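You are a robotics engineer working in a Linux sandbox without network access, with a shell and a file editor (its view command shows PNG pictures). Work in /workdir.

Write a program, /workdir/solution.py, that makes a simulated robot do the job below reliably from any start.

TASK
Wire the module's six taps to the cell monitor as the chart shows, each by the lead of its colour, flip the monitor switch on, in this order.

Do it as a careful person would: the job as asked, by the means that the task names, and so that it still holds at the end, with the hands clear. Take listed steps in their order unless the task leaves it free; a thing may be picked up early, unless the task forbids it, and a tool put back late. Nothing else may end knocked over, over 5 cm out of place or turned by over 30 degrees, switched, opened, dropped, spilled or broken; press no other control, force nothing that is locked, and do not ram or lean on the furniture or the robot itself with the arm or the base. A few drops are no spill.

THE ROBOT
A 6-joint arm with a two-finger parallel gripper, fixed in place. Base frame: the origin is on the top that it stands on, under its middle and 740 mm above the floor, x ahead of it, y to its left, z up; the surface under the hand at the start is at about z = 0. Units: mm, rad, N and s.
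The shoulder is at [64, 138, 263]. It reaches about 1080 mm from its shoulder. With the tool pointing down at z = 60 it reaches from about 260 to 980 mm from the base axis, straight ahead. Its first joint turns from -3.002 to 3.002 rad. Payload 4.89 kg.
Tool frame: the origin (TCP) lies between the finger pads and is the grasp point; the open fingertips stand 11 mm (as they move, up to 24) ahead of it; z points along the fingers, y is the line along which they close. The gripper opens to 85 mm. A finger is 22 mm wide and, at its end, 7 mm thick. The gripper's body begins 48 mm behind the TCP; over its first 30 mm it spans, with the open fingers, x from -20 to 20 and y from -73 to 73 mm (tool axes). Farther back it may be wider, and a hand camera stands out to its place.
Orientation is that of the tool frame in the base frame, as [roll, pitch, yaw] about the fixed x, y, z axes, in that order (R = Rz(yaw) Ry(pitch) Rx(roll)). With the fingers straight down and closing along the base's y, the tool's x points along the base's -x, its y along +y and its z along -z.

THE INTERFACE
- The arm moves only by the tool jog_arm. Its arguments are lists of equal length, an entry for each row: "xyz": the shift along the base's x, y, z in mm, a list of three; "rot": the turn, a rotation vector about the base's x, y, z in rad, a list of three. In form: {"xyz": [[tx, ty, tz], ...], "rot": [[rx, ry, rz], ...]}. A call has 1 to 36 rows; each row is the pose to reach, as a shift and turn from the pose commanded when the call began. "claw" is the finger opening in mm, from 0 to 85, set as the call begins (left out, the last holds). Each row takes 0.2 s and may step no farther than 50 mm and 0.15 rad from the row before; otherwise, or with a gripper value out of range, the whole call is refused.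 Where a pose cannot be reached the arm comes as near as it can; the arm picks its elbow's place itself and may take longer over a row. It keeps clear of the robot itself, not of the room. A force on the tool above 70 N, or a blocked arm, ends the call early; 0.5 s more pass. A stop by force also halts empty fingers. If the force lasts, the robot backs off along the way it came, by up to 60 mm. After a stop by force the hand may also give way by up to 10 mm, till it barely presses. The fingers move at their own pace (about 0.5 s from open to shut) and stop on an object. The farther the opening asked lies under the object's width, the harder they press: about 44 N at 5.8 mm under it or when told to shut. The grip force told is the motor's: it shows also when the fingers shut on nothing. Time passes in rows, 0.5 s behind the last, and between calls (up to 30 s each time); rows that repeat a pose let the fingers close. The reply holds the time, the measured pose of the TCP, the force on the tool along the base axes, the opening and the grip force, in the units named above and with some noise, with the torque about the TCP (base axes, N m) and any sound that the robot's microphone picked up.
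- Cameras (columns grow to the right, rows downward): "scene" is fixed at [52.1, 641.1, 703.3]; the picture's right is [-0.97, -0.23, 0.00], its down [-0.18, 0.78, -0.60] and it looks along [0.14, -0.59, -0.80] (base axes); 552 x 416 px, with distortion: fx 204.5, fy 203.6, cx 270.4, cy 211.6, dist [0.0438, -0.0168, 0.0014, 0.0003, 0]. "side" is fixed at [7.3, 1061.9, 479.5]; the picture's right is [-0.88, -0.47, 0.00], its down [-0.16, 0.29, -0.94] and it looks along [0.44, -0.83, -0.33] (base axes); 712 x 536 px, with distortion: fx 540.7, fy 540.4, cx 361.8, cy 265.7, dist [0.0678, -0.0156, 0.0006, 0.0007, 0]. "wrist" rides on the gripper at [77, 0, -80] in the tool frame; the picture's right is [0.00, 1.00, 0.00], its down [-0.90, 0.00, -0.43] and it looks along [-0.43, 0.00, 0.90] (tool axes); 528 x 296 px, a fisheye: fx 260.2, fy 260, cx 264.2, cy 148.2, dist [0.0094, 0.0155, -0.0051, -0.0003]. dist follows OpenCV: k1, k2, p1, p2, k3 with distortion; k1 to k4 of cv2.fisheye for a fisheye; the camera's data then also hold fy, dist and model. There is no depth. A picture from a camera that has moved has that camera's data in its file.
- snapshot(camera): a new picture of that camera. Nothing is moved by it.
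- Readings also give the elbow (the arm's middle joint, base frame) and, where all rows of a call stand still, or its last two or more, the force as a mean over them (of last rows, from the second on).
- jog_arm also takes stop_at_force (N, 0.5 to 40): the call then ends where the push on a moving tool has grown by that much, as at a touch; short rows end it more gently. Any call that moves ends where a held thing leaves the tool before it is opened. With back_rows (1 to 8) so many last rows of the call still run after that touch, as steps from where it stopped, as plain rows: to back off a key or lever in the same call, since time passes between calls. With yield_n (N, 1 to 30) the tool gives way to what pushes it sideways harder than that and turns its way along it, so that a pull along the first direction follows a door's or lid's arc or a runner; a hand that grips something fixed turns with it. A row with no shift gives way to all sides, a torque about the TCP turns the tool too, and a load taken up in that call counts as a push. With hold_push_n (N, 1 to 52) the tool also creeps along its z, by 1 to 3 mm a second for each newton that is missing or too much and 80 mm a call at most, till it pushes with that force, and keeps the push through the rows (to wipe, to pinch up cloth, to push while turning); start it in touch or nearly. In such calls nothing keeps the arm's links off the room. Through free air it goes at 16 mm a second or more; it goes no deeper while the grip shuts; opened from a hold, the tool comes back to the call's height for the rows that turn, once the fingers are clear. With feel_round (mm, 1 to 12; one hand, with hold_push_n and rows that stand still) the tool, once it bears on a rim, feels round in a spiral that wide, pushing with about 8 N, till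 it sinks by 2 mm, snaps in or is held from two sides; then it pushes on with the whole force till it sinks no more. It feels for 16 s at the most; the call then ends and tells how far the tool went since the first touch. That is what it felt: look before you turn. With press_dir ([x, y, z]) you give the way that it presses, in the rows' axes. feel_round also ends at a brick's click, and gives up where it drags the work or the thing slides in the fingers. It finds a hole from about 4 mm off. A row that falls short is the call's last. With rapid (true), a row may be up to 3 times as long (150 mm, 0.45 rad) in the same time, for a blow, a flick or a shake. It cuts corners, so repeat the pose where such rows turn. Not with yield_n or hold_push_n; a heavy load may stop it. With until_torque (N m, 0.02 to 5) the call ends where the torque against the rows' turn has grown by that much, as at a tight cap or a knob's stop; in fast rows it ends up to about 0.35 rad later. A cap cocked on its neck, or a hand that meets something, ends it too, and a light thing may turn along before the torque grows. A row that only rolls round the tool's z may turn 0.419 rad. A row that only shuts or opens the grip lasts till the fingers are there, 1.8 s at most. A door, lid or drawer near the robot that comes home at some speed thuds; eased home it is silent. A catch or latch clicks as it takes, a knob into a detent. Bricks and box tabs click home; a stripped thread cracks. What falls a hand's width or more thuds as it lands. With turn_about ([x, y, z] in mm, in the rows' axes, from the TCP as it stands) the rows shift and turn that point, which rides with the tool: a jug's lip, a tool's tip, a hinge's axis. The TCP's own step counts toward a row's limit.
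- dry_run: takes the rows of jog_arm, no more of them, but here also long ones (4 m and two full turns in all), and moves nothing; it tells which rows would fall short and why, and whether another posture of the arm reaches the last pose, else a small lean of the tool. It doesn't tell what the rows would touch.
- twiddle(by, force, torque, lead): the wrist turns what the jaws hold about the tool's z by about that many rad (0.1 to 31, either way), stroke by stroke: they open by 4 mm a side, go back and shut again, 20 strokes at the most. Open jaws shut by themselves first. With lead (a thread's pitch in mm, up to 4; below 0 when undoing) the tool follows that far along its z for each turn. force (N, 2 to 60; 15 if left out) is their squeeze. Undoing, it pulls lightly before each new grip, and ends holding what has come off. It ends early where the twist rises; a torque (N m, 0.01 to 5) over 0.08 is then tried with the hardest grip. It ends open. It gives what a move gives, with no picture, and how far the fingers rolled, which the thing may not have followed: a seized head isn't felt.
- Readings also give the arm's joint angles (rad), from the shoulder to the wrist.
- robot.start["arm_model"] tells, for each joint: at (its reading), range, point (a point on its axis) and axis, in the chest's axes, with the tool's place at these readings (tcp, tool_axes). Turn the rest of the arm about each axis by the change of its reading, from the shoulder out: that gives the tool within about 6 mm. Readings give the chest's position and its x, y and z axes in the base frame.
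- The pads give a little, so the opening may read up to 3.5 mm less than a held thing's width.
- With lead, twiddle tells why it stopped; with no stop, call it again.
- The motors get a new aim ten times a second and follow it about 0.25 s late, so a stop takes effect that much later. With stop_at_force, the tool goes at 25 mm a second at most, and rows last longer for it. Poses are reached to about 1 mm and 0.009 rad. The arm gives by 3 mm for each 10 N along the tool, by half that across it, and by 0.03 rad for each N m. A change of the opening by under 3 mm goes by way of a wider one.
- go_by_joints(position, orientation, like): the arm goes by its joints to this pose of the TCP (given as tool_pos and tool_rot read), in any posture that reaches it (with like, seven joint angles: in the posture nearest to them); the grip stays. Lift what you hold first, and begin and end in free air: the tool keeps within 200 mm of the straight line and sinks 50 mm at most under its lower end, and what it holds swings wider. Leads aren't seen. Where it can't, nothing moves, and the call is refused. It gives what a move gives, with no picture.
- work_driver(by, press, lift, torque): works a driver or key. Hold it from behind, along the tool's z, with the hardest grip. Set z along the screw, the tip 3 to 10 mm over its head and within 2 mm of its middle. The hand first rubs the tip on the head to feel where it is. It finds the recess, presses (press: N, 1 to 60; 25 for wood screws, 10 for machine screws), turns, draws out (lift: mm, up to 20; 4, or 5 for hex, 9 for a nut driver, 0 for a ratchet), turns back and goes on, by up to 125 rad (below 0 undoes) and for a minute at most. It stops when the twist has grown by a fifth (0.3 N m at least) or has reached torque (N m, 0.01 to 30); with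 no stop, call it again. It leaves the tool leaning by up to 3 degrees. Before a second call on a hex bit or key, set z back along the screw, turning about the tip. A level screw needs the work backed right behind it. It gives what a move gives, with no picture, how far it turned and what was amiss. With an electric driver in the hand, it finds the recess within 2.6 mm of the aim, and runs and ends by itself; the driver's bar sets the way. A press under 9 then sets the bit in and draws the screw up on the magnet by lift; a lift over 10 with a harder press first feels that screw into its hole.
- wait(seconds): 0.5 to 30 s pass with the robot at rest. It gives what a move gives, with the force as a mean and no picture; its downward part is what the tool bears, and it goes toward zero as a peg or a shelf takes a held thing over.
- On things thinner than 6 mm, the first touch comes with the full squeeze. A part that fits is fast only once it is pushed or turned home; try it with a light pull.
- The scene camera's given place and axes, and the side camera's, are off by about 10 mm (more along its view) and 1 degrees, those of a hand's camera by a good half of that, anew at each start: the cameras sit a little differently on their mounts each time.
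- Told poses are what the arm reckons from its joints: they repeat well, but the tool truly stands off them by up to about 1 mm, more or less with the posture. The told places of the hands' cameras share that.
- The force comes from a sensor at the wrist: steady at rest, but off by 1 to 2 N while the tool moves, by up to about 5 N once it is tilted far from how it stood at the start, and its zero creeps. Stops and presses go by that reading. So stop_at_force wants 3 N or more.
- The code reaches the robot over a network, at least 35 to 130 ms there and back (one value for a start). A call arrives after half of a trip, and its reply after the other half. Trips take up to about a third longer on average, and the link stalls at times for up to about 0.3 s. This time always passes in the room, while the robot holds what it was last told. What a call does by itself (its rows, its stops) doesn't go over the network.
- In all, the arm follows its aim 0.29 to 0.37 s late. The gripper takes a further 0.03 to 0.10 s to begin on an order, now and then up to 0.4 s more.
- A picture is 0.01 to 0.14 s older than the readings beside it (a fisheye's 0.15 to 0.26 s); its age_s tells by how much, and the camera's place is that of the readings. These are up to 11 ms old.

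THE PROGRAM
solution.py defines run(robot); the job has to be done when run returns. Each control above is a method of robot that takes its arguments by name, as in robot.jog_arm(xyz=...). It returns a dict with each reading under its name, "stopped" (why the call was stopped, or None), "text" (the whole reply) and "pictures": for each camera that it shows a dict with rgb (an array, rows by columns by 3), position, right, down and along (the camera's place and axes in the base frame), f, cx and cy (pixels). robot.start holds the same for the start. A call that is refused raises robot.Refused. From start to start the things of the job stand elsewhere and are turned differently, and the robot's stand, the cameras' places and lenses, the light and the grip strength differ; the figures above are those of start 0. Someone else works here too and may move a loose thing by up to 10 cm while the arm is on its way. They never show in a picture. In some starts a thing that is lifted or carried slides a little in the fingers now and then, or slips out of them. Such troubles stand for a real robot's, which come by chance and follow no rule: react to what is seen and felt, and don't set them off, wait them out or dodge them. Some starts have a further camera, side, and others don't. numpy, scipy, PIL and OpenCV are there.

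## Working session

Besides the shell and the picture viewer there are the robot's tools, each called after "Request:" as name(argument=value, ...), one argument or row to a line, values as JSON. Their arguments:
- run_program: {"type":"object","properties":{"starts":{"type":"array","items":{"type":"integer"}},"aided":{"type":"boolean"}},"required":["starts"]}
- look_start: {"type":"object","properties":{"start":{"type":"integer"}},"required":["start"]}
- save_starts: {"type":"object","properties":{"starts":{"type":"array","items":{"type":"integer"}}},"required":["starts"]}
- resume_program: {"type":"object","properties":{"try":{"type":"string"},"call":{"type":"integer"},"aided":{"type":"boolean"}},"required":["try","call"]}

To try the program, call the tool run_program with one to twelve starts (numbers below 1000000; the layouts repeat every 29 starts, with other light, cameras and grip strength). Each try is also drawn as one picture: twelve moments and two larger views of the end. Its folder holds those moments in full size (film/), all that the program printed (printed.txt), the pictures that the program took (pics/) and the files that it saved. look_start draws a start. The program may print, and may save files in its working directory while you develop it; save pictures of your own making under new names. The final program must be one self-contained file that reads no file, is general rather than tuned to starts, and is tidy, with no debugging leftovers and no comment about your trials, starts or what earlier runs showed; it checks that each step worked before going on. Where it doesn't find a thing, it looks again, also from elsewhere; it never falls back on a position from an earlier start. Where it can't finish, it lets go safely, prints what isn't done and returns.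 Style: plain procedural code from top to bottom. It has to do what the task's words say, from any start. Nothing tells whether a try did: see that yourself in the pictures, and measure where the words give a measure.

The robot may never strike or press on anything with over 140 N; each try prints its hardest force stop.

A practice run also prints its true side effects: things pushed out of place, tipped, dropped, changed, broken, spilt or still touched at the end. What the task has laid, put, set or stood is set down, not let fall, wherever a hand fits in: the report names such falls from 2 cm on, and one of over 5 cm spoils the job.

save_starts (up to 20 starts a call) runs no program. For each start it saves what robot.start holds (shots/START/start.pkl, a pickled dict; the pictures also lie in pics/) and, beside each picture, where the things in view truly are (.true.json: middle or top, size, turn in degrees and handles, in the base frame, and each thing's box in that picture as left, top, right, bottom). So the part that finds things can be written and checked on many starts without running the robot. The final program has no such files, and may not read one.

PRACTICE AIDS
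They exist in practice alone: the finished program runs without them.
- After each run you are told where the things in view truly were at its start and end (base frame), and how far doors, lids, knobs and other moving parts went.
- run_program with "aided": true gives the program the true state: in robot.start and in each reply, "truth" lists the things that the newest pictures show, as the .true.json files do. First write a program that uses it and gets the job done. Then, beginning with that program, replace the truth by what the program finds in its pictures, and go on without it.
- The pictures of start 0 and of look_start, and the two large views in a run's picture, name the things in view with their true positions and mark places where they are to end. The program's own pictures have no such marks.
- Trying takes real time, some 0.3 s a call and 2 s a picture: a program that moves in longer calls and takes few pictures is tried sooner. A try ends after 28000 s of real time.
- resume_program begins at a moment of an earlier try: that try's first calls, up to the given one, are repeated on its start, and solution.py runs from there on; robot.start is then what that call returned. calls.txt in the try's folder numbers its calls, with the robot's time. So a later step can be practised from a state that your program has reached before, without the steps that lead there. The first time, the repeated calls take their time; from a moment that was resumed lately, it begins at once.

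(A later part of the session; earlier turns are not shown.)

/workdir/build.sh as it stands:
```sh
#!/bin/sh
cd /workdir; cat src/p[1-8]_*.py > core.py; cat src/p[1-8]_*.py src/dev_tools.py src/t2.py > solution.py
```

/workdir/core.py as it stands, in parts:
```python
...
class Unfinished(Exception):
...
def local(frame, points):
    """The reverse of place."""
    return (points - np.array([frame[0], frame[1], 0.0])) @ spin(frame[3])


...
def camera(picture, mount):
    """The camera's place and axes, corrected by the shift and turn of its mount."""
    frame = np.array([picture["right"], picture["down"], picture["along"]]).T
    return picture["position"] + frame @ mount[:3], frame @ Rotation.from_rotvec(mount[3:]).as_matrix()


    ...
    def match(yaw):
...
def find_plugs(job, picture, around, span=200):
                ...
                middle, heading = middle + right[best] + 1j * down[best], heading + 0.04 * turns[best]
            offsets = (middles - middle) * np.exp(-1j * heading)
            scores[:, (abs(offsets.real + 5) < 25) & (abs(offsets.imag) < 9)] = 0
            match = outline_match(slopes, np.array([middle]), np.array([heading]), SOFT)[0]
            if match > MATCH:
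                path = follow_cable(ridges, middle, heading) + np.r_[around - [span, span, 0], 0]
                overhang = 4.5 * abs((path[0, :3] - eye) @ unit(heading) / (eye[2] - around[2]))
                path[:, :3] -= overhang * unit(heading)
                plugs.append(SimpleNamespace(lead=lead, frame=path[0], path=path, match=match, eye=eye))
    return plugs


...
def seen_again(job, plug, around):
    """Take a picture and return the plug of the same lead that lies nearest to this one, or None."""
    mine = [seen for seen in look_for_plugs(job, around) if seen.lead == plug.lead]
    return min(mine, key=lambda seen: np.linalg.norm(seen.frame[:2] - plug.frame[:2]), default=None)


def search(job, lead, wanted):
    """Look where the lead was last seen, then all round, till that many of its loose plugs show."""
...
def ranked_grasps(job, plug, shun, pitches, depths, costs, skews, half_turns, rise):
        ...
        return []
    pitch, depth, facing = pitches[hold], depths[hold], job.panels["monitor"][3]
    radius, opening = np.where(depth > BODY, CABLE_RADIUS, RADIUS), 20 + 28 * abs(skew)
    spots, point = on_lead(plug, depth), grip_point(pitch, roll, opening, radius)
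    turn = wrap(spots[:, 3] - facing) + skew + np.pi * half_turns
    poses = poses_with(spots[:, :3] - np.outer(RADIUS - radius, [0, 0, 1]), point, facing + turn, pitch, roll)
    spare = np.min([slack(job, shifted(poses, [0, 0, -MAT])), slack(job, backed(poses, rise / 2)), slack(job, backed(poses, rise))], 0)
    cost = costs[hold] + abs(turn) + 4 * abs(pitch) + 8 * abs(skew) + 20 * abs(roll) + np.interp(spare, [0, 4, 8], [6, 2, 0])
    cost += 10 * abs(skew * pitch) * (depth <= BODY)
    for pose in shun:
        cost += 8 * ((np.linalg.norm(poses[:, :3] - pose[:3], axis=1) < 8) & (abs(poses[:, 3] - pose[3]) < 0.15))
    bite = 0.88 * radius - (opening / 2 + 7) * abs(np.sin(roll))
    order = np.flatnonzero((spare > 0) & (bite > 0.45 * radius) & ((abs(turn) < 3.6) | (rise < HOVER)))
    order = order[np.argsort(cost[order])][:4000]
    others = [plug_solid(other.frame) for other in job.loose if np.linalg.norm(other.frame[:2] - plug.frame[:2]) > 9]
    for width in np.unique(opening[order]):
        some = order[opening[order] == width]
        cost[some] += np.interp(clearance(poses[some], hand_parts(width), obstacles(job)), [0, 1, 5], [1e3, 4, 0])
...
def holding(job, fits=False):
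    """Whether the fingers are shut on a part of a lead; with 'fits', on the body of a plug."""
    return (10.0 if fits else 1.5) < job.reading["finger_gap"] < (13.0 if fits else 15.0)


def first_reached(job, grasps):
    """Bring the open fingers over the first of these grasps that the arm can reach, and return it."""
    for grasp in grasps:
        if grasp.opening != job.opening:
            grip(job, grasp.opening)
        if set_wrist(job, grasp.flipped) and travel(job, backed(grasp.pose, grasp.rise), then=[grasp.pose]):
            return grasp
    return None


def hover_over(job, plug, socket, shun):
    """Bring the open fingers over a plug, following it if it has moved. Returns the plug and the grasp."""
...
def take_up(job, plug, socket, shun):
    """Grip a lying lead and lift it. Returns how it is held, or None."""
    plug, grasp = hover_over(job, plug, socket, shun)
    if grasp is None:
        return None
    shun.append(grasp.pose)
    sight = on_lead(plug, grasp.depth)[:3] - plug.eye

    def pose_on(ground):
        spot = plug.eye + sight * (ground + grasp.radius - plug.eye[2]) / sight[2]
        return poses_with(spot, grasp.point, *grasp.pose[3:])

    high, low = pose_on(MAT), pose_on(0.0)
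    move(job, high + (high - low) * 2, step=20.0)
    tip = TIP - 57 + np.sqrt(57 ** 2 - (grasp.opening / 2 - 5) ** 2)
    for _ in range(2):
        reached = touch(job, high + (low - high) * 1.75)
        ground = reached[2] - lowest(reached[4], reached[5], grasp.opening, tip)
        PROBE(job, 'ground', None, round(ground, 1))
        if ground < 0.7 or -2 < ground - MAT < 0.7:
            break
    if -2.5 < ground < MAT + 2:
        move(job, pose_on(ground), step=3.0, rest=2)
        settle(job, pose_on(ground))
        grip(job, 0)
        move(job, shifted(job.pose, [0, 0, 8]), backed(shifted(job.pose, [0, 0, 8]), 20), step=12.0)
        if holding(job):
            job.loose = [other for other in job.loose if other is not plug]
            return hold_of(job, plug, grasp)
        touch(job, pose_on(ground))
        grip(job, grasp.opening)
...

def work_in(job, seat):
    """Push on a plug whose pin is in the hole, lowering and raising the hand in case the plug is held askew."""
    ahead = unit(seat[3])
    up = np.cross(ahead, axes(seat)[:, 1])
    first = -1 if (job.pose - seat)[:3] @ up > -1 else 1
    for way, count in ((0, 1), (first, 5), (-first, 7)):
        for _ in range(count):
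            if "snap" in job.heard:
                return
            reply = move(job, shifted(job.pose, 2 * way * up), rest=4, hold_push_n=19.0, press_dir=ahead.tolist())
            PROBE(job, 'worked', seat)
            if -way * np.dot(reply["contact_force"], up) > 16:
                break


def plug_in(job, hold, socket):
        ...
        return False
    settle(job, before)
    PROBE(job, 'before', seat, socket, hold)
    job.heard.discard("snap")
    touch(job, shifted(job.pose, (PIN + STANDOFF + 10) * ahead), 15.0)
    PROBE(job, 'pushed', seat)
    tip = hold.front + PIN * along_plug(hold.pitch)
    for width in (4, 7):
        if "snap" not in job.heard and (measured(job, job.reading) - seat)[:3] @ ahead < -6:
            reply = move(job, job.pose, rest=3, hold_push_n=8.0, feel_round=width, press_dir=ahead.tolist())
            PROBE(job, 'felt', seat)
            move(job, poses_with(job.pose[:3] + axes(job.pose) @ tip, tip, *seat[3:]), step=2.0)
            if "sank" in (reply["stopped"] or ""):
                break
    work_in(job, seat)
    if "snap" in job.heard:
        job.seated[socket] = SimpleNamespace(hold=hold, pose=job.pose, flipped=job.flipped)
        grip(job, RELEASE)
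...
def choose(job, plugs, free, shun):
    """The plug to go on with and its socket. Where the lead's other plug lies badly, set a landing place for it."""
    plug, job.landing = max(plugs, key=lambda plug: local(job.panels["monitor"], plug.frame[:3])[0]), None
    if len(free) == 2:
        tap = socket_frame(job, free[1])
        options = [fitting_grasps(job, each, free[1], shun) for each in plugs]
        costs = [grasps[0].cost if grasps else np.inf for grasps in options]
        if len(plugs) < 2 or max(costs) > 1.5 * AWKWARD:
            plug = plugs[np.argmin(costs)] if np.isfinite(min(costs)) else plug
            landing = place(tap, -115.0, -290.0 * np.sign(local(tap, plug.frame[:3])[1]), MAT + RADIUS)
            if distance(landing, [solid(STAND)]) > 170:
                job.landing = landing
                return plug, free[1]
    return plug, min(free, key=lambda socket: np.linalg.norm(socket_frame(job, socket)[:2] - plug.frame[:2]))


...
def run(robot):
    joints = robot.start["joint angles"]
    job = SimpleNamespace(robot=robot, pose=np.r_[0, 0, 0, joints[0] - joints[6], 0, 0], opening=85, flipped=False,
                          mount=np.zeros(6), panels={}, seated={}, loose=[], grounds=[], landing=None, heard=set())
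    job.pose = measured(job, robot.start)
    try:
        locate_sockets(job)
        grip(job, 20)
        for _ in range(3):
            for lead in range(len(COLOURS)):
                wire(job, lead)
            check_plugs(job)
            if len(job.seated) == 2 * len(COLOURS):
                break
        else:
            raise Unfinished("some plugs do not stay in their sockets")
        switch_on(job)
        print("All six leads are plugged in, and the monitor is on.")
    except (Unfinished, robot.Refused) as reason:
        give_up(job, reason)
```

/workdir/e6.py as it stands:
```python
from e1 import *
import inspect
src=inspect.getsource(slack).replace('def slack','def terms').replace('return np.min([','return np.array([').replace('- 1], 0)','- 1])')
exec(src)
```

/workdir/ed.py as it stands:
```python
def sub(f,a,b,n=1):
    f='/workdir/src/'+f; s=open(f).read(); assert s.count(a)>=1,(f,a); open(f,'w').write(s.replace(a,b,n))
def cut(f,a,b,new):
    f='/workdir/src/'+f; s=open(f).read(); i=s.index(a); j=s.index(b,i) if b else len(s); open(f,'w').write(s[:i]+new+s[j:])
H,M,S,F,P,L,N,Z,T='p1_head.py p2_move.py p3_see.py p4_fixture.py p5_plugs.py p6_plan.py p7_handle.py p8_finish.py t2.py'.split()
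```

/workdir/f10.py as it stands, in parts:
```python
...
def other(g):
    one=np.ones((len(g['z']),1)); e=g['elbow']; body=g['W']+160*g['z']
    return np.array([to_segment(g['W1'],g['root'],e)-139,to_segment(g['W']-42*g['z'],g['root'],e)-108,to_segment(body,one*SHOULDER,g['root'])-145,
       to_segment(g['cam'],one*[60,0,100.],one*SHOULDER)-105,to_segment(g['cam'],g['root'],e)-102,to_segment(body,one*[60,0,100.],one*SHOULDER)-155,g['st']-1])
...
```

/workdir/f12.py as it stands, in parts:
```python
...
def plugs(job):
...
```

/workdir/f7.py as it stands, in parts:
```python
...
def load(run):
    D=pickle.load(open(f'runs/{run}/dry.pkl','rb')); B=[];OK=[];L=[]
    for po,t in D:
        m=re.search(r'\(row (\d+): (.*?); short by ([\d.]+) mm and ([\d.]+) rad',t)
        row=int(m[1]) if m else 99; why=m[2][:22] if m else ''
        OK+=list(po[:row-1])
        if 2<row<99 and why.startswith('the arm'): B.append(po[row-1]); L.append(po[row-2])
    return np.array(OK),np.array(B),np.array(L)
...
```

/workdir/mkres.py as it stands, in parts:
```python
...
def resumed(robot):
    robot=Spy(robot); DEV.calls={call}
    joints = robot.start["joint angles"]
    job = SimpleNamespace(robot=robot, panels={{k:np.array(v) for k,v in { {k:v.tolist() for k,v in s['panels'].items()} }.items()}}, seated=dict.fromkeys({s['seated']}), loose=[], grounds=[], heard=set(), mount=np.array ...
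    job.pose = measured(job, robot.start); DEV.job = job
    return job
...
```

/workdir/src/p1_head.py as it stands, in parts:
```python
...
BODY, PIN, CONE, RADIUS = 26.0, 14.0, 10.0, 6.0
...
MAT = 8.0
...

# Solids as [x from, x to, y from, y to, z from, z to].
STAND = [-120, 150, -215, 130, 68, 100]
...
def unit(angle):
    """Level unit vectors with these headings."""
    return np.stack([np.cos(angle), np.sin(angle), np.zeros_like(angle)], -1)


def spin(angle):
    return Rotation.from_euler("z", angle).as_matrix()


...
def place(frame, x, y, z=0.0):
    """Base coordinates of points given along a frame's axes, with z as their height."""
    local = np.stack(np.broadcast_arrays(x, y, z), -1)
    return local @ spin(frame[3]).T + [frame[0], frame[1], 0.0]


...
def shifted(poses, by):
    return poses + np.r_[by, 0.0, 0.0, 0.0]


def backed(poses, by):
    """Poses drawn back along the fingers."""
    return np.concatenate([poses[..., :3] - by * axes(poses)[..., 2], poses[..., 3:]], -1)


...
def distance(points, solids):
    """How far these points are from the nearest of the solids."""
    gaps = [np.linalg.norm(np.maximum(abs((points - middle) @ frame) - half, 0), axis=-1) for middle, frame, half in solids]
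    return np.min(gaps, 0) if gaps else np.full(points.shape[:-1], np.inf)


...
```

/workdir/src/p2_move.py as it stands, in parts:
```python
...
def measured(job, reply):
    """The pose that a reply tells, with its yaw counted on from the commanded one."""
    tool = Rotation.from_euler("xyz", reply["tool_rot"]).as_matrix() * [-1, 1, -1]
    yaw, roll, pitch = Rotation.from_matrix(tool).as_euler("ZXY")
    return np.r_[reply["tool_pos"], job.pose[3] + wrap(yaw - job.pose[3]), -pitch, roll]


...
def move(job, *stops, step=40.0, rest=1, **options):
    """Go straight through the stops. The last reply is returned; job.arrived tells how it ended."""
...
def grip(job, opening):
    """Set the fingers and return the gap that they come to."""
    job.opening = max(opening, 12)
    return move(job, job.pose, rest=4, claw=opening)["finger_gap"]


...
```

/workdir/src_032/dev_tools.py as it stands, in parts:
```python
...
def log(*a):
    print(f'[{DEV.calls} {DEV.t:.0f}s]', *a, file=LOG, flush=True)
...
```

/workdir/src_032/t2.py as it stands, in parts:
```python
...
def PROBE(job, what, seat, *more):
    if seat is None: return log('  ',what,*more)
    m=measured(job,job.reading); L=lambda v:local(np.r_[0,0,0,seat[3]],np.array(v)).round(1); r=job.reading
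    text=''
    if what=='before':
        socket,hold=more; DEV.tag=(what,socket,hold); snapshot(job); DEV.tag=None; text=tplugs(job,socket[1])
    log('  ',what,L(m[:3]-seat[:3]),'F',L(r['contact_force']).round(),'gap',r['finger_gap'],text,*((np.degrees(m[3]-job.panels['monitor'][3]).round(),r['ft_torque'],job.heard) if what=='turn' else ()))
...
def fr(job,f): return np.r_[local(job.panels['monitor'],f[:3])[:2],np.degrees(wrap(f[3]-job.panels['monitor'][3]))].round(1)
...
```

```bash
cd /workdir && ls runs | tail -12; sed -n 1,60p runs/032_start66/log.txt | cut -c1-220; echo ......; grep -n -i "yellow" -A14 runs/032_start72/log.txt | cut -c1-200 | head -90
```

```text
030_start37
031_start37
032_start30
032_start58
032_start61
032_start62
032_start65
032_start66
032_start72
032_start74
032_start75
032_start76
[24 31s] monitor [ 259.36 -191.57   49.89  -45.17] [  2.3  249.98  49.96]
[28 37s] search black [([-71.8, 432.3, -84.0], 0.78), ([-110.5, 427.1, -82.3], 0.78)] truth 
[31 41s]  hover ([-70.8, 433.0, -82.8], 0.83, 'd', 22, 'ypr', [0.0, 0.0, 0.0], 'cost', 2.1, '', '')
[33 47s]    ground 7.9
[38 54s]  take_up True gap 11.5
[43 63s]    before [-18.6   0.1   0. ] F [-1.  0.  0.] gap 11.2 
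[44 66s]    pushed [ 1.7  0.9 -0.1] F [-2. -0. -1.] gap 11.2 
[46 69s]  plug_in ('module', 0) True roll 0
[49 74s] search black [([-131.3, 468.8, 98.0], 0.79)] truth 
[53 82s]  hover ([-130.2, 470.2, 98.1], 0.79, 'd', 26, 'ypr', [-25.0, -2.0, 0.0], 'cost', 11.9, '', '')
[55 87s]    ground 8.2
[60 95s]  take_up True gap 11.5
[60 95s]    drawn [-126.59  444.69   61.7 ] 0.1823797475503525
[65 104s]    before [-18.9  -0.7  -0.8] F [-1.  1.  0.] gap 11.5 
[66 105s]    pushed [-18.5  -1.2  -0.9] F [-3.  1. -1.] gap 11.5 
[67 123s]    felt [-13.1  -4.3   4.8] F [-7.  3. -1.] gap 11.2 
[69 132s]    felt [ 7.3 -7.2 -0.3] F [-2.  1.  0.] gap 11.2 
[71 135s]    worked [ 7.4 -8.6  1.1] F [-18.   2.   2.] gap 11.2 
[72 137s]    worked [ 7.4 -8.5  1.1] F [-19.  -2.  -3.] gap 11.2 
[73 138s]    worked [ 7.4 -8.2  2.4] F [-19.  -1.  -6.] gap 11.2 
[74 140s]    worked [ 7.8 -7.7  4.4] F [-18.  -0.  -5.] gap 11.2 
[75 142s]    worked [ 7.9 -6.7  6.5] F [-22.  -2.  -6.] gap 11.2 
[76 144s]    worked [ 7.9 -6.2  8.2] F [-21.  -2.  -6.] gap 11.2 
[77 145s]    worked [ 8.2 -6.2  8.2] F [-18.   2.  -0.] gap 11.2 
[78 147s]    worked [ 8.4 -6.   8. ] F [-20.   2.   6.] gap 11.2 
[79 149s]    worked [ 9.  -6.5  7. ] F [-20.   4.   8.] gap 11.2 
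[80 150s]     ['stopped in row 3: the force on the tool passed its limit at 70 N (the readings are from af']
[80 150s]    worked [ 9.1 -6.5  7.7] F [-9.  1.  6.] gap 11.2 
[81 152s]     ['stopped in row 5: the force on the tool passed its limit at 70 N (the readings are from af']
[81 152s]    worked [ 9.6 -6.4  5.2] F [-2.  1. -0.] gap 11.2 
[82 154s]    worked [10.3 -6.4  3.9] F [-16.   2.   6.] gap 11.2 
[83 155s]    worked [10.5 -6.8  3.5] F [-18.   4.   8.] gap 11.2 
[84 158s]  plug_in ('monitor', 0) False roll -18
[91 174s]  set_down [-174.7  463.9   58.1]
[94 179s] search black [([-180.0, 460.8, 151.7], 0.87)] truth 
[102 193s]  hover ([-174.4, 458.1, 152.3], 0.86, 'd', 22, 'ypr', [0.0, 3.0, 0.0], 'cost', 4.9, '', '')
[104 199s]    ground 7.9
[109 206s]     ['stopped in row 3: the held thing left the tool; the commanded pose is now the measured one']
[112 210s]  take_up False gap 19.9
[116 218s] search black [([-182.8, 455.5, 154.8], 0.84)] truth 
[124 233s]  hover ([-175.8, 456.6, 155.3], 0.86, 'd', 22, 'ypr', [12.0, 3.0, 0.0], 'cost', 6.9, '', '')
[126 240s]    ground 0.2
[131 247s]  take_up True gap 11.5
[131 247s]    drawn [-159.77  447.28   54.81] 0.06781410556607362
[137 259s]    before [-19.2   0.2   0.1] F [-0.  1.  0.] gap 11.5 
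[138 261s]    pushed [-12.6   0.5   0.4] F [-0.  1.  0.] gap 11.5 
[139 268s]    felt [-3.8  0.9  0.8] F [-1.  0.  1.] gap 11.5 
[141 271s]    worked [-0.5  0.9 -0. ] F [-11.   2.   4.] gap 11.5 
[143 274s]  plug_in ('monitor', 0) True roll -24
[146 279s] search brown [([31.8, 445.1, -82.3], 0.81), ([71.4, 450.6, -82.3], 0.79)] truth 
[150 285s]  hover ([71.8, 451.0, -82.8], 0.79, 'd', 22, 'ypr', [0.0, 0.0, 0.0], 'cost', 4.0, '', '')
[152 290s]    ground 8.1
[157 298s]  take_up True gap 11.5
[162 307s]    before [-18.8   0.1   0.7] F [-0.  1. -1.] gap 11.5 
[163 311s]    pushed [0.9 0.8 0.6] F [-2.  1. -1.] gap 11.5 
[165 314s]  plug_in ('module', 1) True roll 0
[168 318s] search brown [([46.5, 462.3, -18.8], 0.81)] truth 
[172 323s]  hover ([47.3, 462.4, -19.0], 0.81, 'd', 22, 'ypr', [0.0, 0.0, 0.0], 'cost', 17.3, '', '')
[174 328s]    ground 8.1
[179 336s]  take_up True gap 11.2
......
65:[225 403s] search yellow [([-71.3, -156.2, 87.8], 0.91), ([-110.8, -154.4, 87.3], 0.91)] truth 
66-[225 403s]  LIFT ('module', 4)
67-[229 410s]  hover ([-71.8, -156.4, 88.5], 0.9, 'd', 22, 'ypr', [0.0, -4.0, 8.0], 'cost', 5.9, '', '')
68-[231 415s]    ground 7.3
69-[234 420s]  take_up True gap 11.2
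70-[235 420s] DRY (row 10: the arm would meet the robot's body; short by 53.0 mm and 0.0 rad; no clear postu
71-[236 420s] DRY (row 10: the arm would meet the robot's body; short by 53.0 mm and 0.0 rad; no clear postu
72-[237 420s] DRY (row 13: the arm would meet the robot's body; short by 55.0 mm and 0.0 rad; no clear postu
73-[237 420s]    no route [  -0.6 -152.9   88.5] [680.     0.81   0.     0.  ]
74-[239 449s]    aloft [   7.2  -153.13  678.98] [46.17  0.   15.  ] True
75-[241 479s]    aloft [-54.08 548.88 678.98] [-42.32   0.    15.  ] True
76-[250 491s]    before [-18.8  -0.4   0.2] F [ 0. -1. -0.] gap 11.2 
77-[251 494s]    pushed [ 3.  -0.4 -0.9] F [-1. -1. -1.] gap 11.2 
78-[253 498s]  plug_in ('module', 4) True roll 0
79:[256 502s] search yellow [([-122.2, 530.7, 73.2], 0.89)] truth 
80-[264 515s]  hover ([-122.0, 525.2, 74.3], 0.89, 'd', 22, 'ypr', [12.0, 3.0, 0.0], 'cost', 6.6, '', '')
81-[266 521s]    ground 7.5
82-[271 528s]     ['stopped in row 3: the held thing left the tool; the commanded pose is now the measured one']
83-[274 532s]  take_up False gap 26.0
84:[278 538s] search yellow [([-122.6, 531.2, 76.7], 0.9)] truth 
85-[282 547s]  hover ([-122.2, 526.6, 76.3], 0.89, 'd', 22, 'ypr', [0.0, 3.0, 0.0], 'cost', 6.6, '', '')
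86-[284 553s]    ground 7.2
87-[289 559s]     ['stopped in row 3: the held thing left the tool; the commanded pose is now the measured one']
88-[292 564s]  take_up False gap 19.9
89:[295 569s] search yellow [([-122.6, 532.0, 75.0], 0.91)] truth 
90-[299 577s]  hover ([-123.5, 527.7, 75.6], 0.89, 'd', 22, 'ypr', [-12.0, 3.0, 0.0], 'cost', 7.4, '', '')
91-[301 583s]    ground 7.6
92-[306 590s]     ['stopped in row 3: the held thing left the tool; the commanded pose is now the measured one']
93-[309 594s]  take_up False gap 26.0
94:[312 599s] search yellow [([-121.9, 532.6, 72.5], 0.9)] truth 
95-[320 612s]  hover ([-121.5, 527.5, 73.8], 0.89, 'd', 22, 'ypr', [25.0, 3.0, 0.0], 'cost', 8.7, '', '')
96-[322 618s]    ground 7.6
97-[326 624s]     ['heard: thud']
98-[330 632s]  take_up False gap 31.9
99:[340 645s] search yellow [([-234.2, 565.4, 102.0], 0.86)] truth 
100-[346 658s]     ['heard: pop']
101-[350 668s]  set_down [-234.2  565.4  102. ]
102-[350 668s]  pull_out ('module', 4) False
103:[357 680s] search yellow [([-238.0, 564.5, 98.3], 0.87)] truth 
104-[361 686s]  hover ([-238.3, 561.6, 99.0], 0.88, 'd', 22, 'ypr', [0.0, 0.0, 0.0], 'cost', 2.3, '', '')
105-[363 692s]    ground -0.4
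106-[368 700s]  take_up True gap 11.2
107-[373 709s]    before [-18.7   0.2  -0.2] F [ 1. -1. -1.] gap 11.5 
108-[374 712s]    pushed [ 0.8 -0.7 -0.1] F [-0. -1. -2.] gap 11.5 
109-[376 715s]  plug_in ('module', 4) True roll 0
110:[391 731s] search yellow [([-27.0, 267.5, 33.8], 0.74)] truth 
111-[399 754s]  hover ([-25.3, 261.0, 14.6], 0.65, 'd', 52, 'ypr', [5.0, 0.0, 0.0], 'cost', 8.1, 'FETCH', '')
112-[401 758s]    ground 3.4
113-[402 760s]    ground 3.5
114-[407 767s]  take_up True gap 4.5
115-[414 786s]  set_down [-99.1 365.9   4.6]
116:[417 789s] search yellow [([-94.3, 382.2, 33.8], 0.89)] truth 
117-[425 812s]  hover ([-95.4, 382.9, 33.8], 0.78, 'd', 67, 'ypr', [16.0, 0.0, 0.0], 'cost', 5.5, 'FETCH', '')
118-[427 817s]    ground -0.4
119-[432 825s]  take_up True gap 2.8
120-[439 840s]  set_down [-137.   391.2    4.3]
121:[442 843s] search yellow [([-143.7, 415.4, 42.9], 0.9)] truth 
122-[446 851s]  hover ([-147.0, 412.4, 42.3], 0.88, 'd', 22, 'ypr', [0.0, 3.0, 0.0], 'cost', 16.7, '', '')
123-[448 857s]    ground -0.4
124-[453 865s]  take_up True gap 11.5
125-[453 865s]    drawn [-160.79  400.01   52.76] -1.0264057805970682e-05
126-[458 875s]    before [-19.3   0.1  -0. ] F [ 0.  0. -0.] gap 11.5 
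127-[459 879s]    pushed [ 0.1 -0.  -0.2] F [ 0.  0. -2.] gap 11.5 
128-[461 882s]  plug_in ('monitor', 4) True roll 22
129-[464 886s] search green [([72.8, -163.6, 87.8], 0.87), ([32.6, -161.9, 88.4], 0.87)] truth 
130-[468 893s]  hover ([72.7, -163.9, 87.9], 0.85, 'd', 24, 'ypr', [0.0, 3.0, 0.0], 'cost', 8.1, '', '')
131-[470 898s]    ground 7.5
132-[475 906s]  take_up True gap 11.5
133-[480 918s]    before [-18.4  -0.    0.2] F [1. 0. 0.] gap 11.2 
134-[481 921s]    pushed [ 1.5  0.1 -0.1] F [ 0.  0. -2.] gap 11.5 
135-[483 924s]  plug_in ('monitor', 5) True roll 15
```

```bash
cd /workdir && cat e1.py | head -40; ls f1*.py; cat f15.py; cat f12.py
```

```text
import pickle,core,sys
from core import *
from lib0 import sheet
np.set_printoptions(suppress=True,precision=1,linewidth=200)
def jobof(s): return SimpleNamespace(panels=s['panels'],seated=s['seated'],landing=None,loose=[],grounds=[],opening=s['opening'],flipped=s.get('flipped',False),mount=s['mount'],pose=s['pose'])
if __name__=='__main__':
  S0=pickle.load(open('runs/016_start0/shots.pkl','rb')); S1=pickle.load(open('runs/016_start1/shots.pkl','rb'))
  a=[s for s in S0 if s['call'] in (226,232)]; b=[s for s in S1 if s['call'] in (258,203,197,198,199)]
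  for s in a+b: print(s['call'],s['pose'][:3],np.degrees(s['pose'][3:]),s['opening'])
  sheet([s['pic']['rgb'] for s in a+b][:4],'v.png',s=1.3)
  s=a[1]; job=jobof(s); mon=job.panels['monitor']
  print([(p.lead,local(mon,p.frame[:3]),p.match) for p in find_plugs(job,s['pic'],place(mon,-121.,-162.,14.))])
  for s in (a[0],b[-1]):
    job=jobof(s); mon=job.panels['monitor']
    P=find_plugs(job,s['pic'],place(mon,-121.,-162.,14.)); job.loose=P; p=[p for p in P if p.lead==4][0]
    G=grasps(job,p,('module',4)); print(p.frame,len(G))
    for g in G[:24:3]: print('  ',g.cost.round(1),g.depth,np.degrees(g.pose[3:]-[p.frame[3],0,0]),slack(np.array([g.pose,backed(g.pose,70)])))
f1.py
f10.py
f11.py
f12.py
f13.py
f14.py
f15.py
from f12 import *
def two(k):
    job=mk(k); P=plugs(job); line=f'L{k}'
    for l in range(6):
        job.loose=list(P.values()); job.seated=[(n,j) for n in job.panels for j in range(l)]
        c=[]
        for i in (1,0):
            G=fitting_grasps(job,P[l,i],('module',l),[]); c.append(f'{G[0].cost:.0f}' if G else '-')
        P.pop((l,0));P.pop((l,1)); line+=' '+'/'.join(c)
    return line
if __name__=='__main__': print('\n'.join(Pool(2).map(two,[0,1,2,3,4,6,7,8,10,11,14,16,17,18,24,25])))
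from e6 import *
import time
from multiprocessing import Pool
M=pickle.load(open('mons.pkl','rb'))
X={0:(220,260),2:(292,332),1:(364,404),4:(220,260),3:(292,332),5:(364,404)}
def mk(k):
    mon=np.array(M[k],float); mon[2]=50
    if k==16: mon=np.array([260.1,-185.9,50,np.radians(-46)])
    return SimpleNamespace(panels={'monitor':mon,'module':np.r_[place(mon,0.,250.,50.),mon[3]]},seated=[],loose=[],grounds=[],opening=20,mount=np.zeros(6),k=k,flipped=False,landing=None)
import json,glob
def plugs(job):
    mon=job.panels['monitor']; P={}; T={}
    for f in glob.glob(f'shots/{job.k}/pics/*.true.json'):
        d=json.load(open(f)); d=d if isinstance(d,list) else d.get('things',d)
        for t in d:
            if t['name'].endswith('plug'): T[t['name'][:-5],round(t['centre'][0]),round(t['centre'][1])]=t
    for l in range(6):
      L=sorted([t for k,t in T.items() if k[0]==COLOURS[l if l<5 else 3]],key=lambda t:local(mon,np.array(t['centre']))[0])
      for i,t in enumerate(L):
        h=np.radians(t['yaw']+90); h=h if np.cos(h-mon[3]-(-1 if l<3 else 1)*np.pi/2)>0 else h+np.pi
        f=np.r_[np.array(t['centre'])+11*unit(h)+(72*unit(h-np.pi/2) if l==5 else 0),h]
        P[l,i]=SimpleNamespace(lead=l,frame=f,path=f-np.arange(45)[:,None]*6*np.r_[unit(f[3]),0])
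    return P
def one(k):
    job=mk(k); P=plugs(job); line=f'L{k}'; tm=0
    for l in range(6):
        for i,name in zip((1,0),('module','monitor') if l<3 else ('monitor','module')):
            job.loose=list(P.values()); p=P.pop((l,i)); t=time.time(); job.flipped=False
            G=best_posture(job,fitting_grasps,p,(name,l),[]); tm=max(tm,time.time()-t); nm=('T' if name=='module' else 'C')+str(l)
            if G:
                g=G[0]; job.flipped=g.flipped; pose,c=seat_poses(job,(name,l),(g.point+g.depth*along_plug(g.pose[4]))[None],g.pose[4:5]); seat=pose[0,c[0].argmin()]
                hold=hold_of(job,p,g); job.pose=backed(shifted(g.pose,[0,0,8]),20); job.opening=12; job.loose=list(P.values())
                w=next((w for w in range(3) if route(job,shifted(seat,-(PIN+STANDOFF)*unit(seat[3])),hold,w)),'NOROUTE') if l>2 and name=='monitor' else 0
                if g.cost>9 or g.flipped or w: line+=f" {nm}:{g.cost:.0f}{'F'*g.flipped}[d{g.depth} y{np.degrees(g.pose[3]-p.frame[3]):.0f} p{np.degrees(g.pose[4]):.0f} r{np.degrees(g.pose[5]):.0f}|{np.degrees(seat[5]):.0f} w{w}]"
            else: line+=f' {nm}:NONE'
            job.seated.append((name,l))
    return line+f' {tm:.1f}s'
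if __name__=='__main__':
    print('\n'.join(Pool(2).map(one,[4,6,8,10,14,16,17,25])))
```

```bash
cd /workdir && python - <<'E'
import glob,re
for f in sorted(glob.glob('runs/0[23]*_start*/log.txt')):
    L=open(f).read().split('\n'); cur=[]; hov=''
    for l in L:
        if ' hover ' in l: hov=l[l.find("'d'"):l.find("'cost'")]
        if ' before ' in l: cur=[]
        m=re.search(r'(pushed|felt|worked) \[([^\]]*)\]',l)
        if m: cur.append((m[1][0],[float(x) for x in m[2].split()]))
        if 'plug_in' in l and len(cur)>1:
            w=[c for c in cur if c[0]=='w']
            s=' '.join(f'{c[0]}{c[1][0]:.0f},{c[1][1]:.0f},{c[1][2]:.0f}' for c in cur if c[0]!='w')
            if w: s+=f' w*{len(w)} '+' '.join(f'{c[1][0]:.0f},{c[1][1]:.0f},{c[1][2]:.0f}' for c in (w[0],w[-1]))
            print(f[5:16].strip('/'),'OK ' if 'True' in l else 'NO ',hov.replace("'",'').replace('.0',''),s); cur=[]
E
```

```text
021_start29 OK  d, 22, ypr, [0, 0, 0],  p-2,-1,-1 w*1 2,-1,-1 2,-1,-1
021_start32 OK  d, 22, ypr, [0, 3, 0],  p-3,1,0 w*1 1,1,0 1,1,0
021_start33 OK  d, 22, ypr, [0, 0, 0],  p-1,-0,0 w*1 1,-0,0 1,-0,0
021_start34 OK  d, 16, ypr, [-25, -4, 4],  p-14,0,1 f-9,-1,3 w*5 -7,-1,2 0,-1,-4
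021_start35 OK  d, 16, ypr, [-25, -4, 4],  p-13,0,0 f-7,0,2 w*4 -6,0,1 1,0,-4
021_start35 OK  d, 19, ypr, [-0, 0, 12],  p0,-0,-0 w*1 2,0,-1 2,0,-1
021_start35 OK  d, 24, ypr, [-12, -10, 0],  p-8,-0,-1 f-1,-0,-4 w*1 2,-0,-4 2,-0,-4
021_start36 OK  d, 22, ypr, [0, 3, 0],  p-12,-0,-0 f-4,0,-0 w*1 1,0,-0 1,0,-0
021_start36 OK  d, 19, ypr, [0, 7, 0],  p-17,-0,0 f-11,0,-2 w*4 -9,-0,-2 -3,-0,0
021_start37 OK  d, 16, ypr, [0, -2, 12],  p-12,-0,1 f-7,-0,3 w*4 -5,0,2 2,-0,-3
021_start38 OK  d, 24, ypr, [0, 0, 0],  p-13,0,-1 f-4,0,-1 w*1 0,-0,-1 0,-0,-1
021_start38 OK  d, 16, ypr, [-12, -4, 8],  p-13,0,-0 f-9,0,3 w*6 -7,0,3 1,0,-5
021_start38 OK  d, 24, ypr, [12, 0, 8],  p-13,1,-0 f-5,2,-4 w*4 -4,3,-5 2,2,-1
021_start47 OK  d, 24, ypr, [0, -10, 0],  p-11,0,-0 f-0,2,-3 w*3 -0,1,-4 3,1,-2
021_start47 OK  d, 24, ypr, [0, -2, 4],  p-15,-0,-1 f-7,2,2 w*2 -5,1,1 -1,1,-0
029_start33 OK  d, 22, ypr, [25, 3, 0],  p-2,-0,-2 w*2 0,-0,-2 1,-0,-1
029_start33 OK  d, 22, ypr, [0, 0, 0],  p-0,-1,0 w*1 2,-0,-0 2,-0,-0
029_start35 OK  d, 22, ypr, [0, 0, 0],  p-11,0,-0 f-3,-0,1 w*1 2,-0,1 2,-0,1
029_start35 OK  d, 19, ypr, [-25, -2, 0],  p-15,-0,-0 f-8,-2,2 w*2 -6,-0,1 -1,-1,-1
029_start36 OK  d, 22, ypr, [0, 0, 0],  p-13,-0,-0 f-1,-1,-2 w*1 -0,-0,-2 -0,-0,-2
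029_start36 OK  d, 22, ypr, [0, 3, 0],  p-12,-0,0 f-4,0,-0 w*1 1,0,-0 1,0,-0
029_start36 OK  d, 22, ypr, [-0, 7, 0],  p-13,-0,1 f-4,-0,1 w*1 -0,-0,0 -0,-0,0
029_start37 OK  d, 22, ypr, [0, 0, 0],  p-2,-0,0 w*1 1,-1,-1 1,-1,-1
029_start37 OK  d, 19, ypr, [-25, -4, 4],  p-6,-0,0 f-5,1,-1 w*1 0,-0,-2 0,-0,-2
029_start38 OK  d, 19, ypr, [-25, -2, 0],  p-16,0,-1 f-10,0,3 w*4 -9,1,2 -2,1,-3
029_start39 OK  d, 22, ypr, [0, 0, 0],  p-11,0,-0 f-3,0,-1 w*1 2,0,-1 2,0,-1
029_start39 OK  d, 22, ypr, [12, 0, 0],  p-14,-0,-0 f-6,0,-3 w*2 -4,0,-3 -2,0,-3
029_start39 OK  d, 19, ypr, [-25, -2, 0],  p-7,-0,1 f-7,-0,1 w*3 -6,-0,0 -1,0,-2
029_start43 OK  d, 19, ypr, [-25, -2, 0],  p-13,0,0 f-7,1,-3 w*1 -1,1,-3 -1,1,-3
029_start43 OK  d, 22, ypr, [0, 18, 0],  p2,1,-0 w*1 4,0,-0 4,0,-0
029_start45 OK  d, 22, ypr, [0, 0, 0],  p-13,-1,-0 f-3,1,-1 w*1 1,-0,-1 1,-0,-1
029_start45 OK  d, 19, ypr, [-25, 0, 0],  p-14,0,-0 f-7,1,1 w*3 -5,-0,0 1,0,-2
029_start47 OK  d, 24, ypr, [0, -10, 0],  p-14,-0,-1 f-5,0,0 w*1 -0,1,-1 -0,1,-1
029_start54 OK  d, 19, ypr, [-25, -2, 0],  p-14,0,0 f-6,0,1 w*3 -6,-0,0 1,-0,-4
031_start37 OK  d, 22, ypr, [-12, -4, 4],  p-15,0,0 f-6,0,-4 w*2 -4,-0,-4 -1,-0,-4
032_start30 OK  d, 19, ypr, [-25, -2, 0],  p-14,-0,1 f-8,-2,1 w*3 -7,-1,0 -2,-1,-3
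032_start58 OK  d, 22, ypr, [0, 0, 0],  p-12,-0,0 f-4,-2,1 w*2 -3,-1,-1 1,-1,-2
032_start62 OK  d, 22, ypr, [0, 0, 0],  p-2,-1,-0 w*2 -1,-1,-0 3,-1,-1
032_start66 NO  d, 26, ypr, [-25, -2, 0],  p-18,-1,-1 f-13,-4,5 f7,-7,-0 w*13 7,-9,1 10,-7,4
032_start66 OK  d, 22, ypr, [12, 3, 0],  p-13,0,0 f-4,1,1 w*1 -0,1,-0 -0,1,-0
032_start66 OK  d, 19, ypr, [-25, -4, 0],  p-15,-0,0 f-10,1,2 w*3 -8,1,2 -2,1,-2
032_start72 OK  d, 19, ypr, [-25, -2, 0],  p-14,0,-0 f-6,1,1 w*2 -5,-0,0 1,-0,-1
032_start74 OK  d, 22, ypr, [0, 0, 0],  p-14,-1,0 f-5,-1,1 w*1 -1,-1,1 -1,-1,1
032_start74 OK  d, 22, ypr, [0, 7, 0],  p-14,-0,0 f-6,-0,2 w*1 -2,-1,1 -2,-1,1
032_start74 OK  d, 22, ypr, [0, 0, 0],  p-14,-0,-0 f-5,-1,1 w*1 -1,-1,0 -1,-1,0
032_start74 OK  d, 22, ypr, [0, 0, 0],  p-13,-0,0 f-4,-2,2 w*1 0,-1,1 0,-1,1
032_start74 OK  d, 19, ypr, [-25, -2, 0],  p-5,-1,-2 w*1 -2,-1,-2 -2,-1,-2
032_start74 OK  d, 22, ypr, [0, 3, 0],  p0,-1,0 w*1 3,-1,0 3,-1,0
032_start75 OK  d, 22, ypr, [-0, 0, 0],  p-12,1,1 f-6,2,2 w*2 -4,1,1 0,0,1
032_start76 OK  d, 24, ypr, [0, -10, 0],  p-12,-0,0 f-3,2,-2 w*1 0,0,-3 0,0,-3
```

```bash
cd /workdir && python - <<'E'
import json,glob,pickle
from core import *
M=pickle.load(open('mons.pkl','rb'))
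d=json.load(open('shots/0/pics/000_scene.true.json')); d=d if isinstance(d,list) else d.get('things',d)
print(sorted({t['name'] for t in d}))
for k in range(0,29,2):
    mon=np.array(M[k],float); out=[]
    T={}
    for f in glob.glob(f'shots/{k}/pics/*.true.json'):
        d=json.load(open(f)); d=d if isinstance(d,list) else d.get('things',d)
        for t in d:
            if 'mat' in t['name']: T[t['name'],round(t['centre'][0])]=t
    for t in T.values(): out.append((t['name'],local(mon,np.array(t['centre'])).round().tolist(),t.get('size'),round(t['yaw']-np.degrees(mon[3]))))
    print(k,round(np.degrees(mon[3])),out)
E
```

```text
['black lead', 'black plug', 'brown lead', 'brown plug', 'green lead', 'orange lead', 'orange plug', 'red lead', 'red plug', 'yellow lead', 'yellow plug']
0 1 []
2 1 []
4 -2 []
6 -45 []
8 -46 []
10 -42 []
12 -45 []
14 -43 []
16 -46 []
18 -45 []
20 -46 []
22 -45 []
24 0 []
26 -45 []
28 -46 []
```

```bash
cd /workdir && ls runs/032_start72 runs/032_start72/film; grep -h "LIFT" -A14 runs/032_*/log.txt | grep -e LIFT -e aloft -e search | cut -c1-150
```

```text
runs/032_start72:
calls.txt
film
film.png
log.txt
pics
printed.txt
shots.pkl
solution.py

runs/032_start72/film:
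00_0s.png
01_34s.png
02_75s.png
03_113s.png
04_164s.png
05_244s.png
06_335s.png
07_479s.png
08_658s.png
09_773s.png
10_902s.png
11_1046s.png
[221 393s]  LIFT ('module', 4)
[238 443s]    aloft [   1.99 -154.83  678.98] [44.5  0.  15. ] True
[240 472s]    aloft [-55.14 549.33 678.98] [-43.85   0.    15.  ] True
[255 496s] search yellow [([-108.4, 528.7, 74.6], 0.91)] truth 
[28 37s]  LIFT ('module', 0)
[40 81s]    aloft [ 10.28 347.12 680.  ] [-90.38   0.     0.  ] True
[42 94s]    aloft [-57.02  44.95 680.  ] [-1.9  0.   0. ] True
[57 117s] search black [([-99.8, 71.8, -54.0], 0.88)] truth 
[243 441s]  LIFT ('module', 4)
[266 483s] search yellow [([-3.5, -251.0, 87.8], 0.9), ([-119.5, -161.4, 90.9], 0.88)] truth 
[266 483s]  LIFT ('module', 4)
[279 529s]    aloft [  80.78 -243.75  680.  ] [89.18  0.    0.  ] True
[281 562s]    aloft [-54.04 541.57 675.98] [ 0.2  0.  30. ] True
[296 586s] search yellow [([-118.6, 537.0, 80.4], 0.9)] truth 
[326 614s]  LIFT ('module', 4)
[342 662s]    aloft [  16.83 -155.75  678.98] [43.63  0.   15.  ] True
[344 692s]    aloft [-52.51 549.25 678.98] [-45.2   0.   15. ] True
[359 715s] search yellow [([-104.8, 528.2, 75.9], 0.9)] truth 
[225 403s]  LIFT ('module', 4)
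[239 449s]    aloft [   7.2  -153.13  678.98] [46.17  0.   15.  ] True
[241 479s]    aloft [-54.08 548.88 678.98] [-42.32   0.    15.  ] True
[256 502s] search yellow [([-122.2, 530.7, 73.2], 0.89)] truth 
[229 408s]  LIFT ('module', 4)
[245 457s]    aloft [  27.26 -157.26  678.98] [44.32  0.   15.  ] True
[247 486s]    aloft [-55.81 549.43 678.98] [-45.62   0.    15.  ] True
[262 509s] search yellow [([-108.9, 530.7, 73.4], 0.86)] truth 
[28 37s]  LIFT ('module', 0)
[40 80s]    aloft [  2.54 342.92 680.  ] [-86.61   0.     0.  ] True
[42 93s]    aloft [-54.03  52.97 678.98] [ -1.25   0.   -15.  ] True
[57 116s] search black [([-98.4, 68.7, -57.2], 0.88)] truth 
[229 433s]  LIFT ('module', 4)
```

View /workdir/runs/032_start72/film.png

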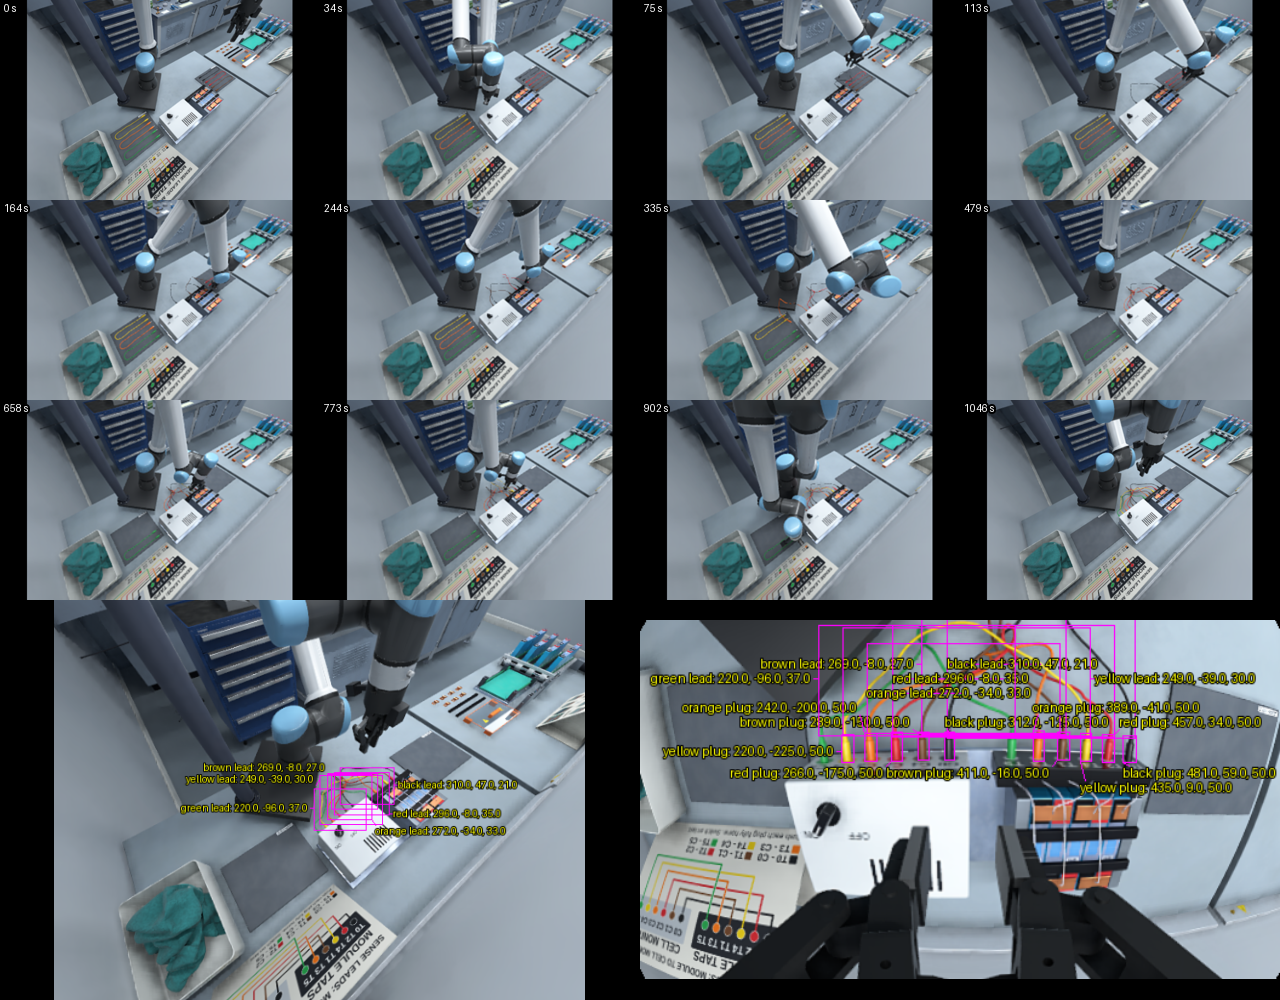

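```bash
cd /workdir && python - <<'E'
from ed import *
# landing in the middle of the far mat
cut(N,"            landing = place(tap, -115.0","            if distance(landing",'''            onward = local(tap, plug.frame[:3])[1] < 0
            landing = place(tap, *(FAR_LANDING if onward else NEAR_LANDING), MAT + RADIUS)
''')
sub(H,"# Solids as [x from","""# Where to let down a hanging plug, from its lead's tap: on the mat beyond the module, or before the monitor.
FAR_LANDING, NEAR_LANDING = (-35.0, 280.0), (-115.0, -290.0)

# Solids as [x from""")
# guards on pushing
sub(N,'''            if "snap" in job.heard:
                return
            reply = move(job, shifted(job.pose, 2 * way * up), rest=4, hold_push_n=19.0, press_dir=ahead.tolist())
            PROBE(job, 'worked', seat)
''','''            if "snap" in job.heard or astray(job, seat):
                return
            reply = move(job, shifted(job.pose, 2 * way * up), rest=4, hold_push_n=19.0, press_dir=ahead.tolist())
            PROBE(job, 'worked', seat)
''')
sub(N,'''def work_in(job, seat):''','''def astray(job, seat):
    """Whether the hand is where it can't be with the pin in the hole, or has lost the plug or met something hard."""
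    ahead, aside, _ = (measured(job, job.reading) - seat)[:3] @ spin(seat[3])
    return ahead > 5 or abs(aside) > 6 or not holding(job, True) or "limit" in (job.reading["stopped"] or "")


def work_in(job, seat):''')
sub(N,'''        if "snap" not in job.heard and (measured(job, job.reading) - seat)[:3] @ ahead < -6:
''','''        if "snap" not in job.heard and not astray(job, seat) and (job.pose - seat)[:3] @ ahead < -6:
''')
sub(L,"    cost += 10 * abs(skew * pitch) * (depth <= BODY)\n",
"    cost += (depth <= BODY) * (abs(skew) * (10 * abs(pitch) + 2 * np.maximum(depth - 22, 0)) + 30 * job.fumbled)\n")
sub(N,'''    plug, grasp = hover_over(job, plug, socket, shun)
    if grasp is None:
''','''    plug, grasp = hover_over(job, plug, socket, shun)
    job.fumbled = False
    if grasp is None:
''')
sub(N,'''        grip(job, grasp.opening)
    move(job, backed(job.pose, 30))
''','''        grip(job, grasp.opening)
    job.fumbled = grasp.depth <= BODY
    move(job, backed(job.pose, 30))
''')
sub(N,"PROBE(job, 'ground', None, round(ground, 1))","PROBE(job, 'ground', None, round(ground, 1), round(ground_under(plug), 1))")
sub(N,"    if -2.5 < ground < MAT + 2:\n","    if -2.5 < ground < min(MAT + 2, ground_under(plug) + 4.5 if grasp.depth <= BODY else np.inf):\n")
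sub(P,"plugs.append(SimpleNamespace(lead=lead, frame=path[0], path=path, match=match, eye=eye))",
"""sight = [eye, path[0, :3] - BODY / 2 * unit(heading)]
                plugs.append(SimpleNamespace(lead=lead, frame=path[0], path=path, match=match, eye=eye, sights=[sight]))""")
sub(P,'''    return min(mine, key=lambda seen: np.linalg.norm(seen.frame[:2] - plug.frame[:2]), default=None)
''','''    seen = min(mine, key=lambda seen: np.linalg.norm(seen.frame[:2] - plug.frame[:2]), default=None)
    if seen and np.linalg.norm(seen.frame[:2] - plug.frame[:2]) < 10:
        seen.sights += plug.sights
    return seen


def ground_under(plug):
    """The height of what a plug lies on, from where the lines of sight to it come nearest to each other."""
    eyes, middles = np.swapaxes(plug.sights, 0, 1)
    slopes = (middles - eyes) / (eyes - middles)[:, 2:]
    apart, slant = ((values - values.mean(0)) @ spin(plug.frame[3]) * [1, 2, 0] for values in (middles, slopes))
    return MAT + np.sum(apart * slant) / (np.sum(slant ** 2) + 0.014)
''')
sub(Z,'''mount=np.zeros(6), panels={}, seated={}, loose=[], grounds=[], landing=None, heard=set())''',
'''mount=np.zeros(6), panels={}, seated={}, loose=[], grounds=[], landing=None, fumbled=False,
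                          heard=set())''')
E
sed -i 's/landing=None/landing=None,fumbled=False/' e1.py f12.py; sed -i 's/landing=None, flipped/landing=None, fumbled=False, flipped/' mkres.py
./build.sh; cat > g1.py <<'E'
import glob,re,pickle
from e1 import *
out=[]
for d in sorted(glob.glob('runs/032_start*')):
    S=pickle.load(open(d+'/shots.pkl','rb')); last=None
    for l in open(d+'/log.txt'):
        m=re.match(r'\[(\d+) ',l)
        if not m: continue
        c=int(m[1]); s=[x for x in S if x['call']<=c]
        if not s: continue
        s=s[-1]
        def mk(f):
            mon=s['panels']['monitor']; fr=np.r_[place(mon,f[0],f[1],14.),mon[3]+np.radians(f[2])]
            return SimpleNamespace(frame=fr,sights=[[camera(s['pic'],s['mount'])[0],fr[:3]-13*unit(fr[3])]])
        if '] search' in l: P=[mk(eval(x)) for x in re.findall(r'\((\[[^\]]*\]),',l)]
        if ' hover (' in l:
            h=mk(eval(re.search(r'\((\[[^\]]*\]),',l)[1])); p=min(P,key=lambda p:np.linalg.norm(p.frame[:2]-h.frame[:2]))
            if np.linalg.norm(p.frame[:2]-h.frame[:2])<10: h.sights+=p.sights
            last=ground_under(h); dep=int(re.search(r"'d', (\d+)",l)[1])
        if ' ground ' in l: g=float(l.split()[-1])
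        if 'take_up' in l and dep<=26: out.append((g,last,'True' in l))
o=np.array(out,float); mat=o[:,0]>5
print('mat ok',np.percentile(o[mat&(o[:,2]>0),1],[0,2,10,50,90,100]),(mat&(o[:,2]>0)).sum()); print('bench',np.sort(o[~mat,1])); print('failed',o[o[:,2]==0])
print('vetoed',o[o[:,0]>o[:,1]+4.5])
E
python g1.py
```

```text
mat ok [ 5.2  5.8  6.9  8.5  9.8 12.6] 119
bench [-3.   0.1  0.2  0.3  0.6  1.3]
failed [[17.6  6.4  0. ]
 [ 7.9  0.8  0. ]
 [ 7.5  1.2  0. ]
 [ 7.2  1.2  0. ]
 [ 7.6  1.6  0. ]
 [ 7.6  1.4  0. ]]
vetoed [[17.6  6.4  0. ]
 [ 7.9  0.8  0. ]
 [ 7.5  1.2  0. ]
 [ 7.2  1.2  0. ]
 [ 7.6  1.6  0. ]
 [ 7.6  1.4  0. ]]
```

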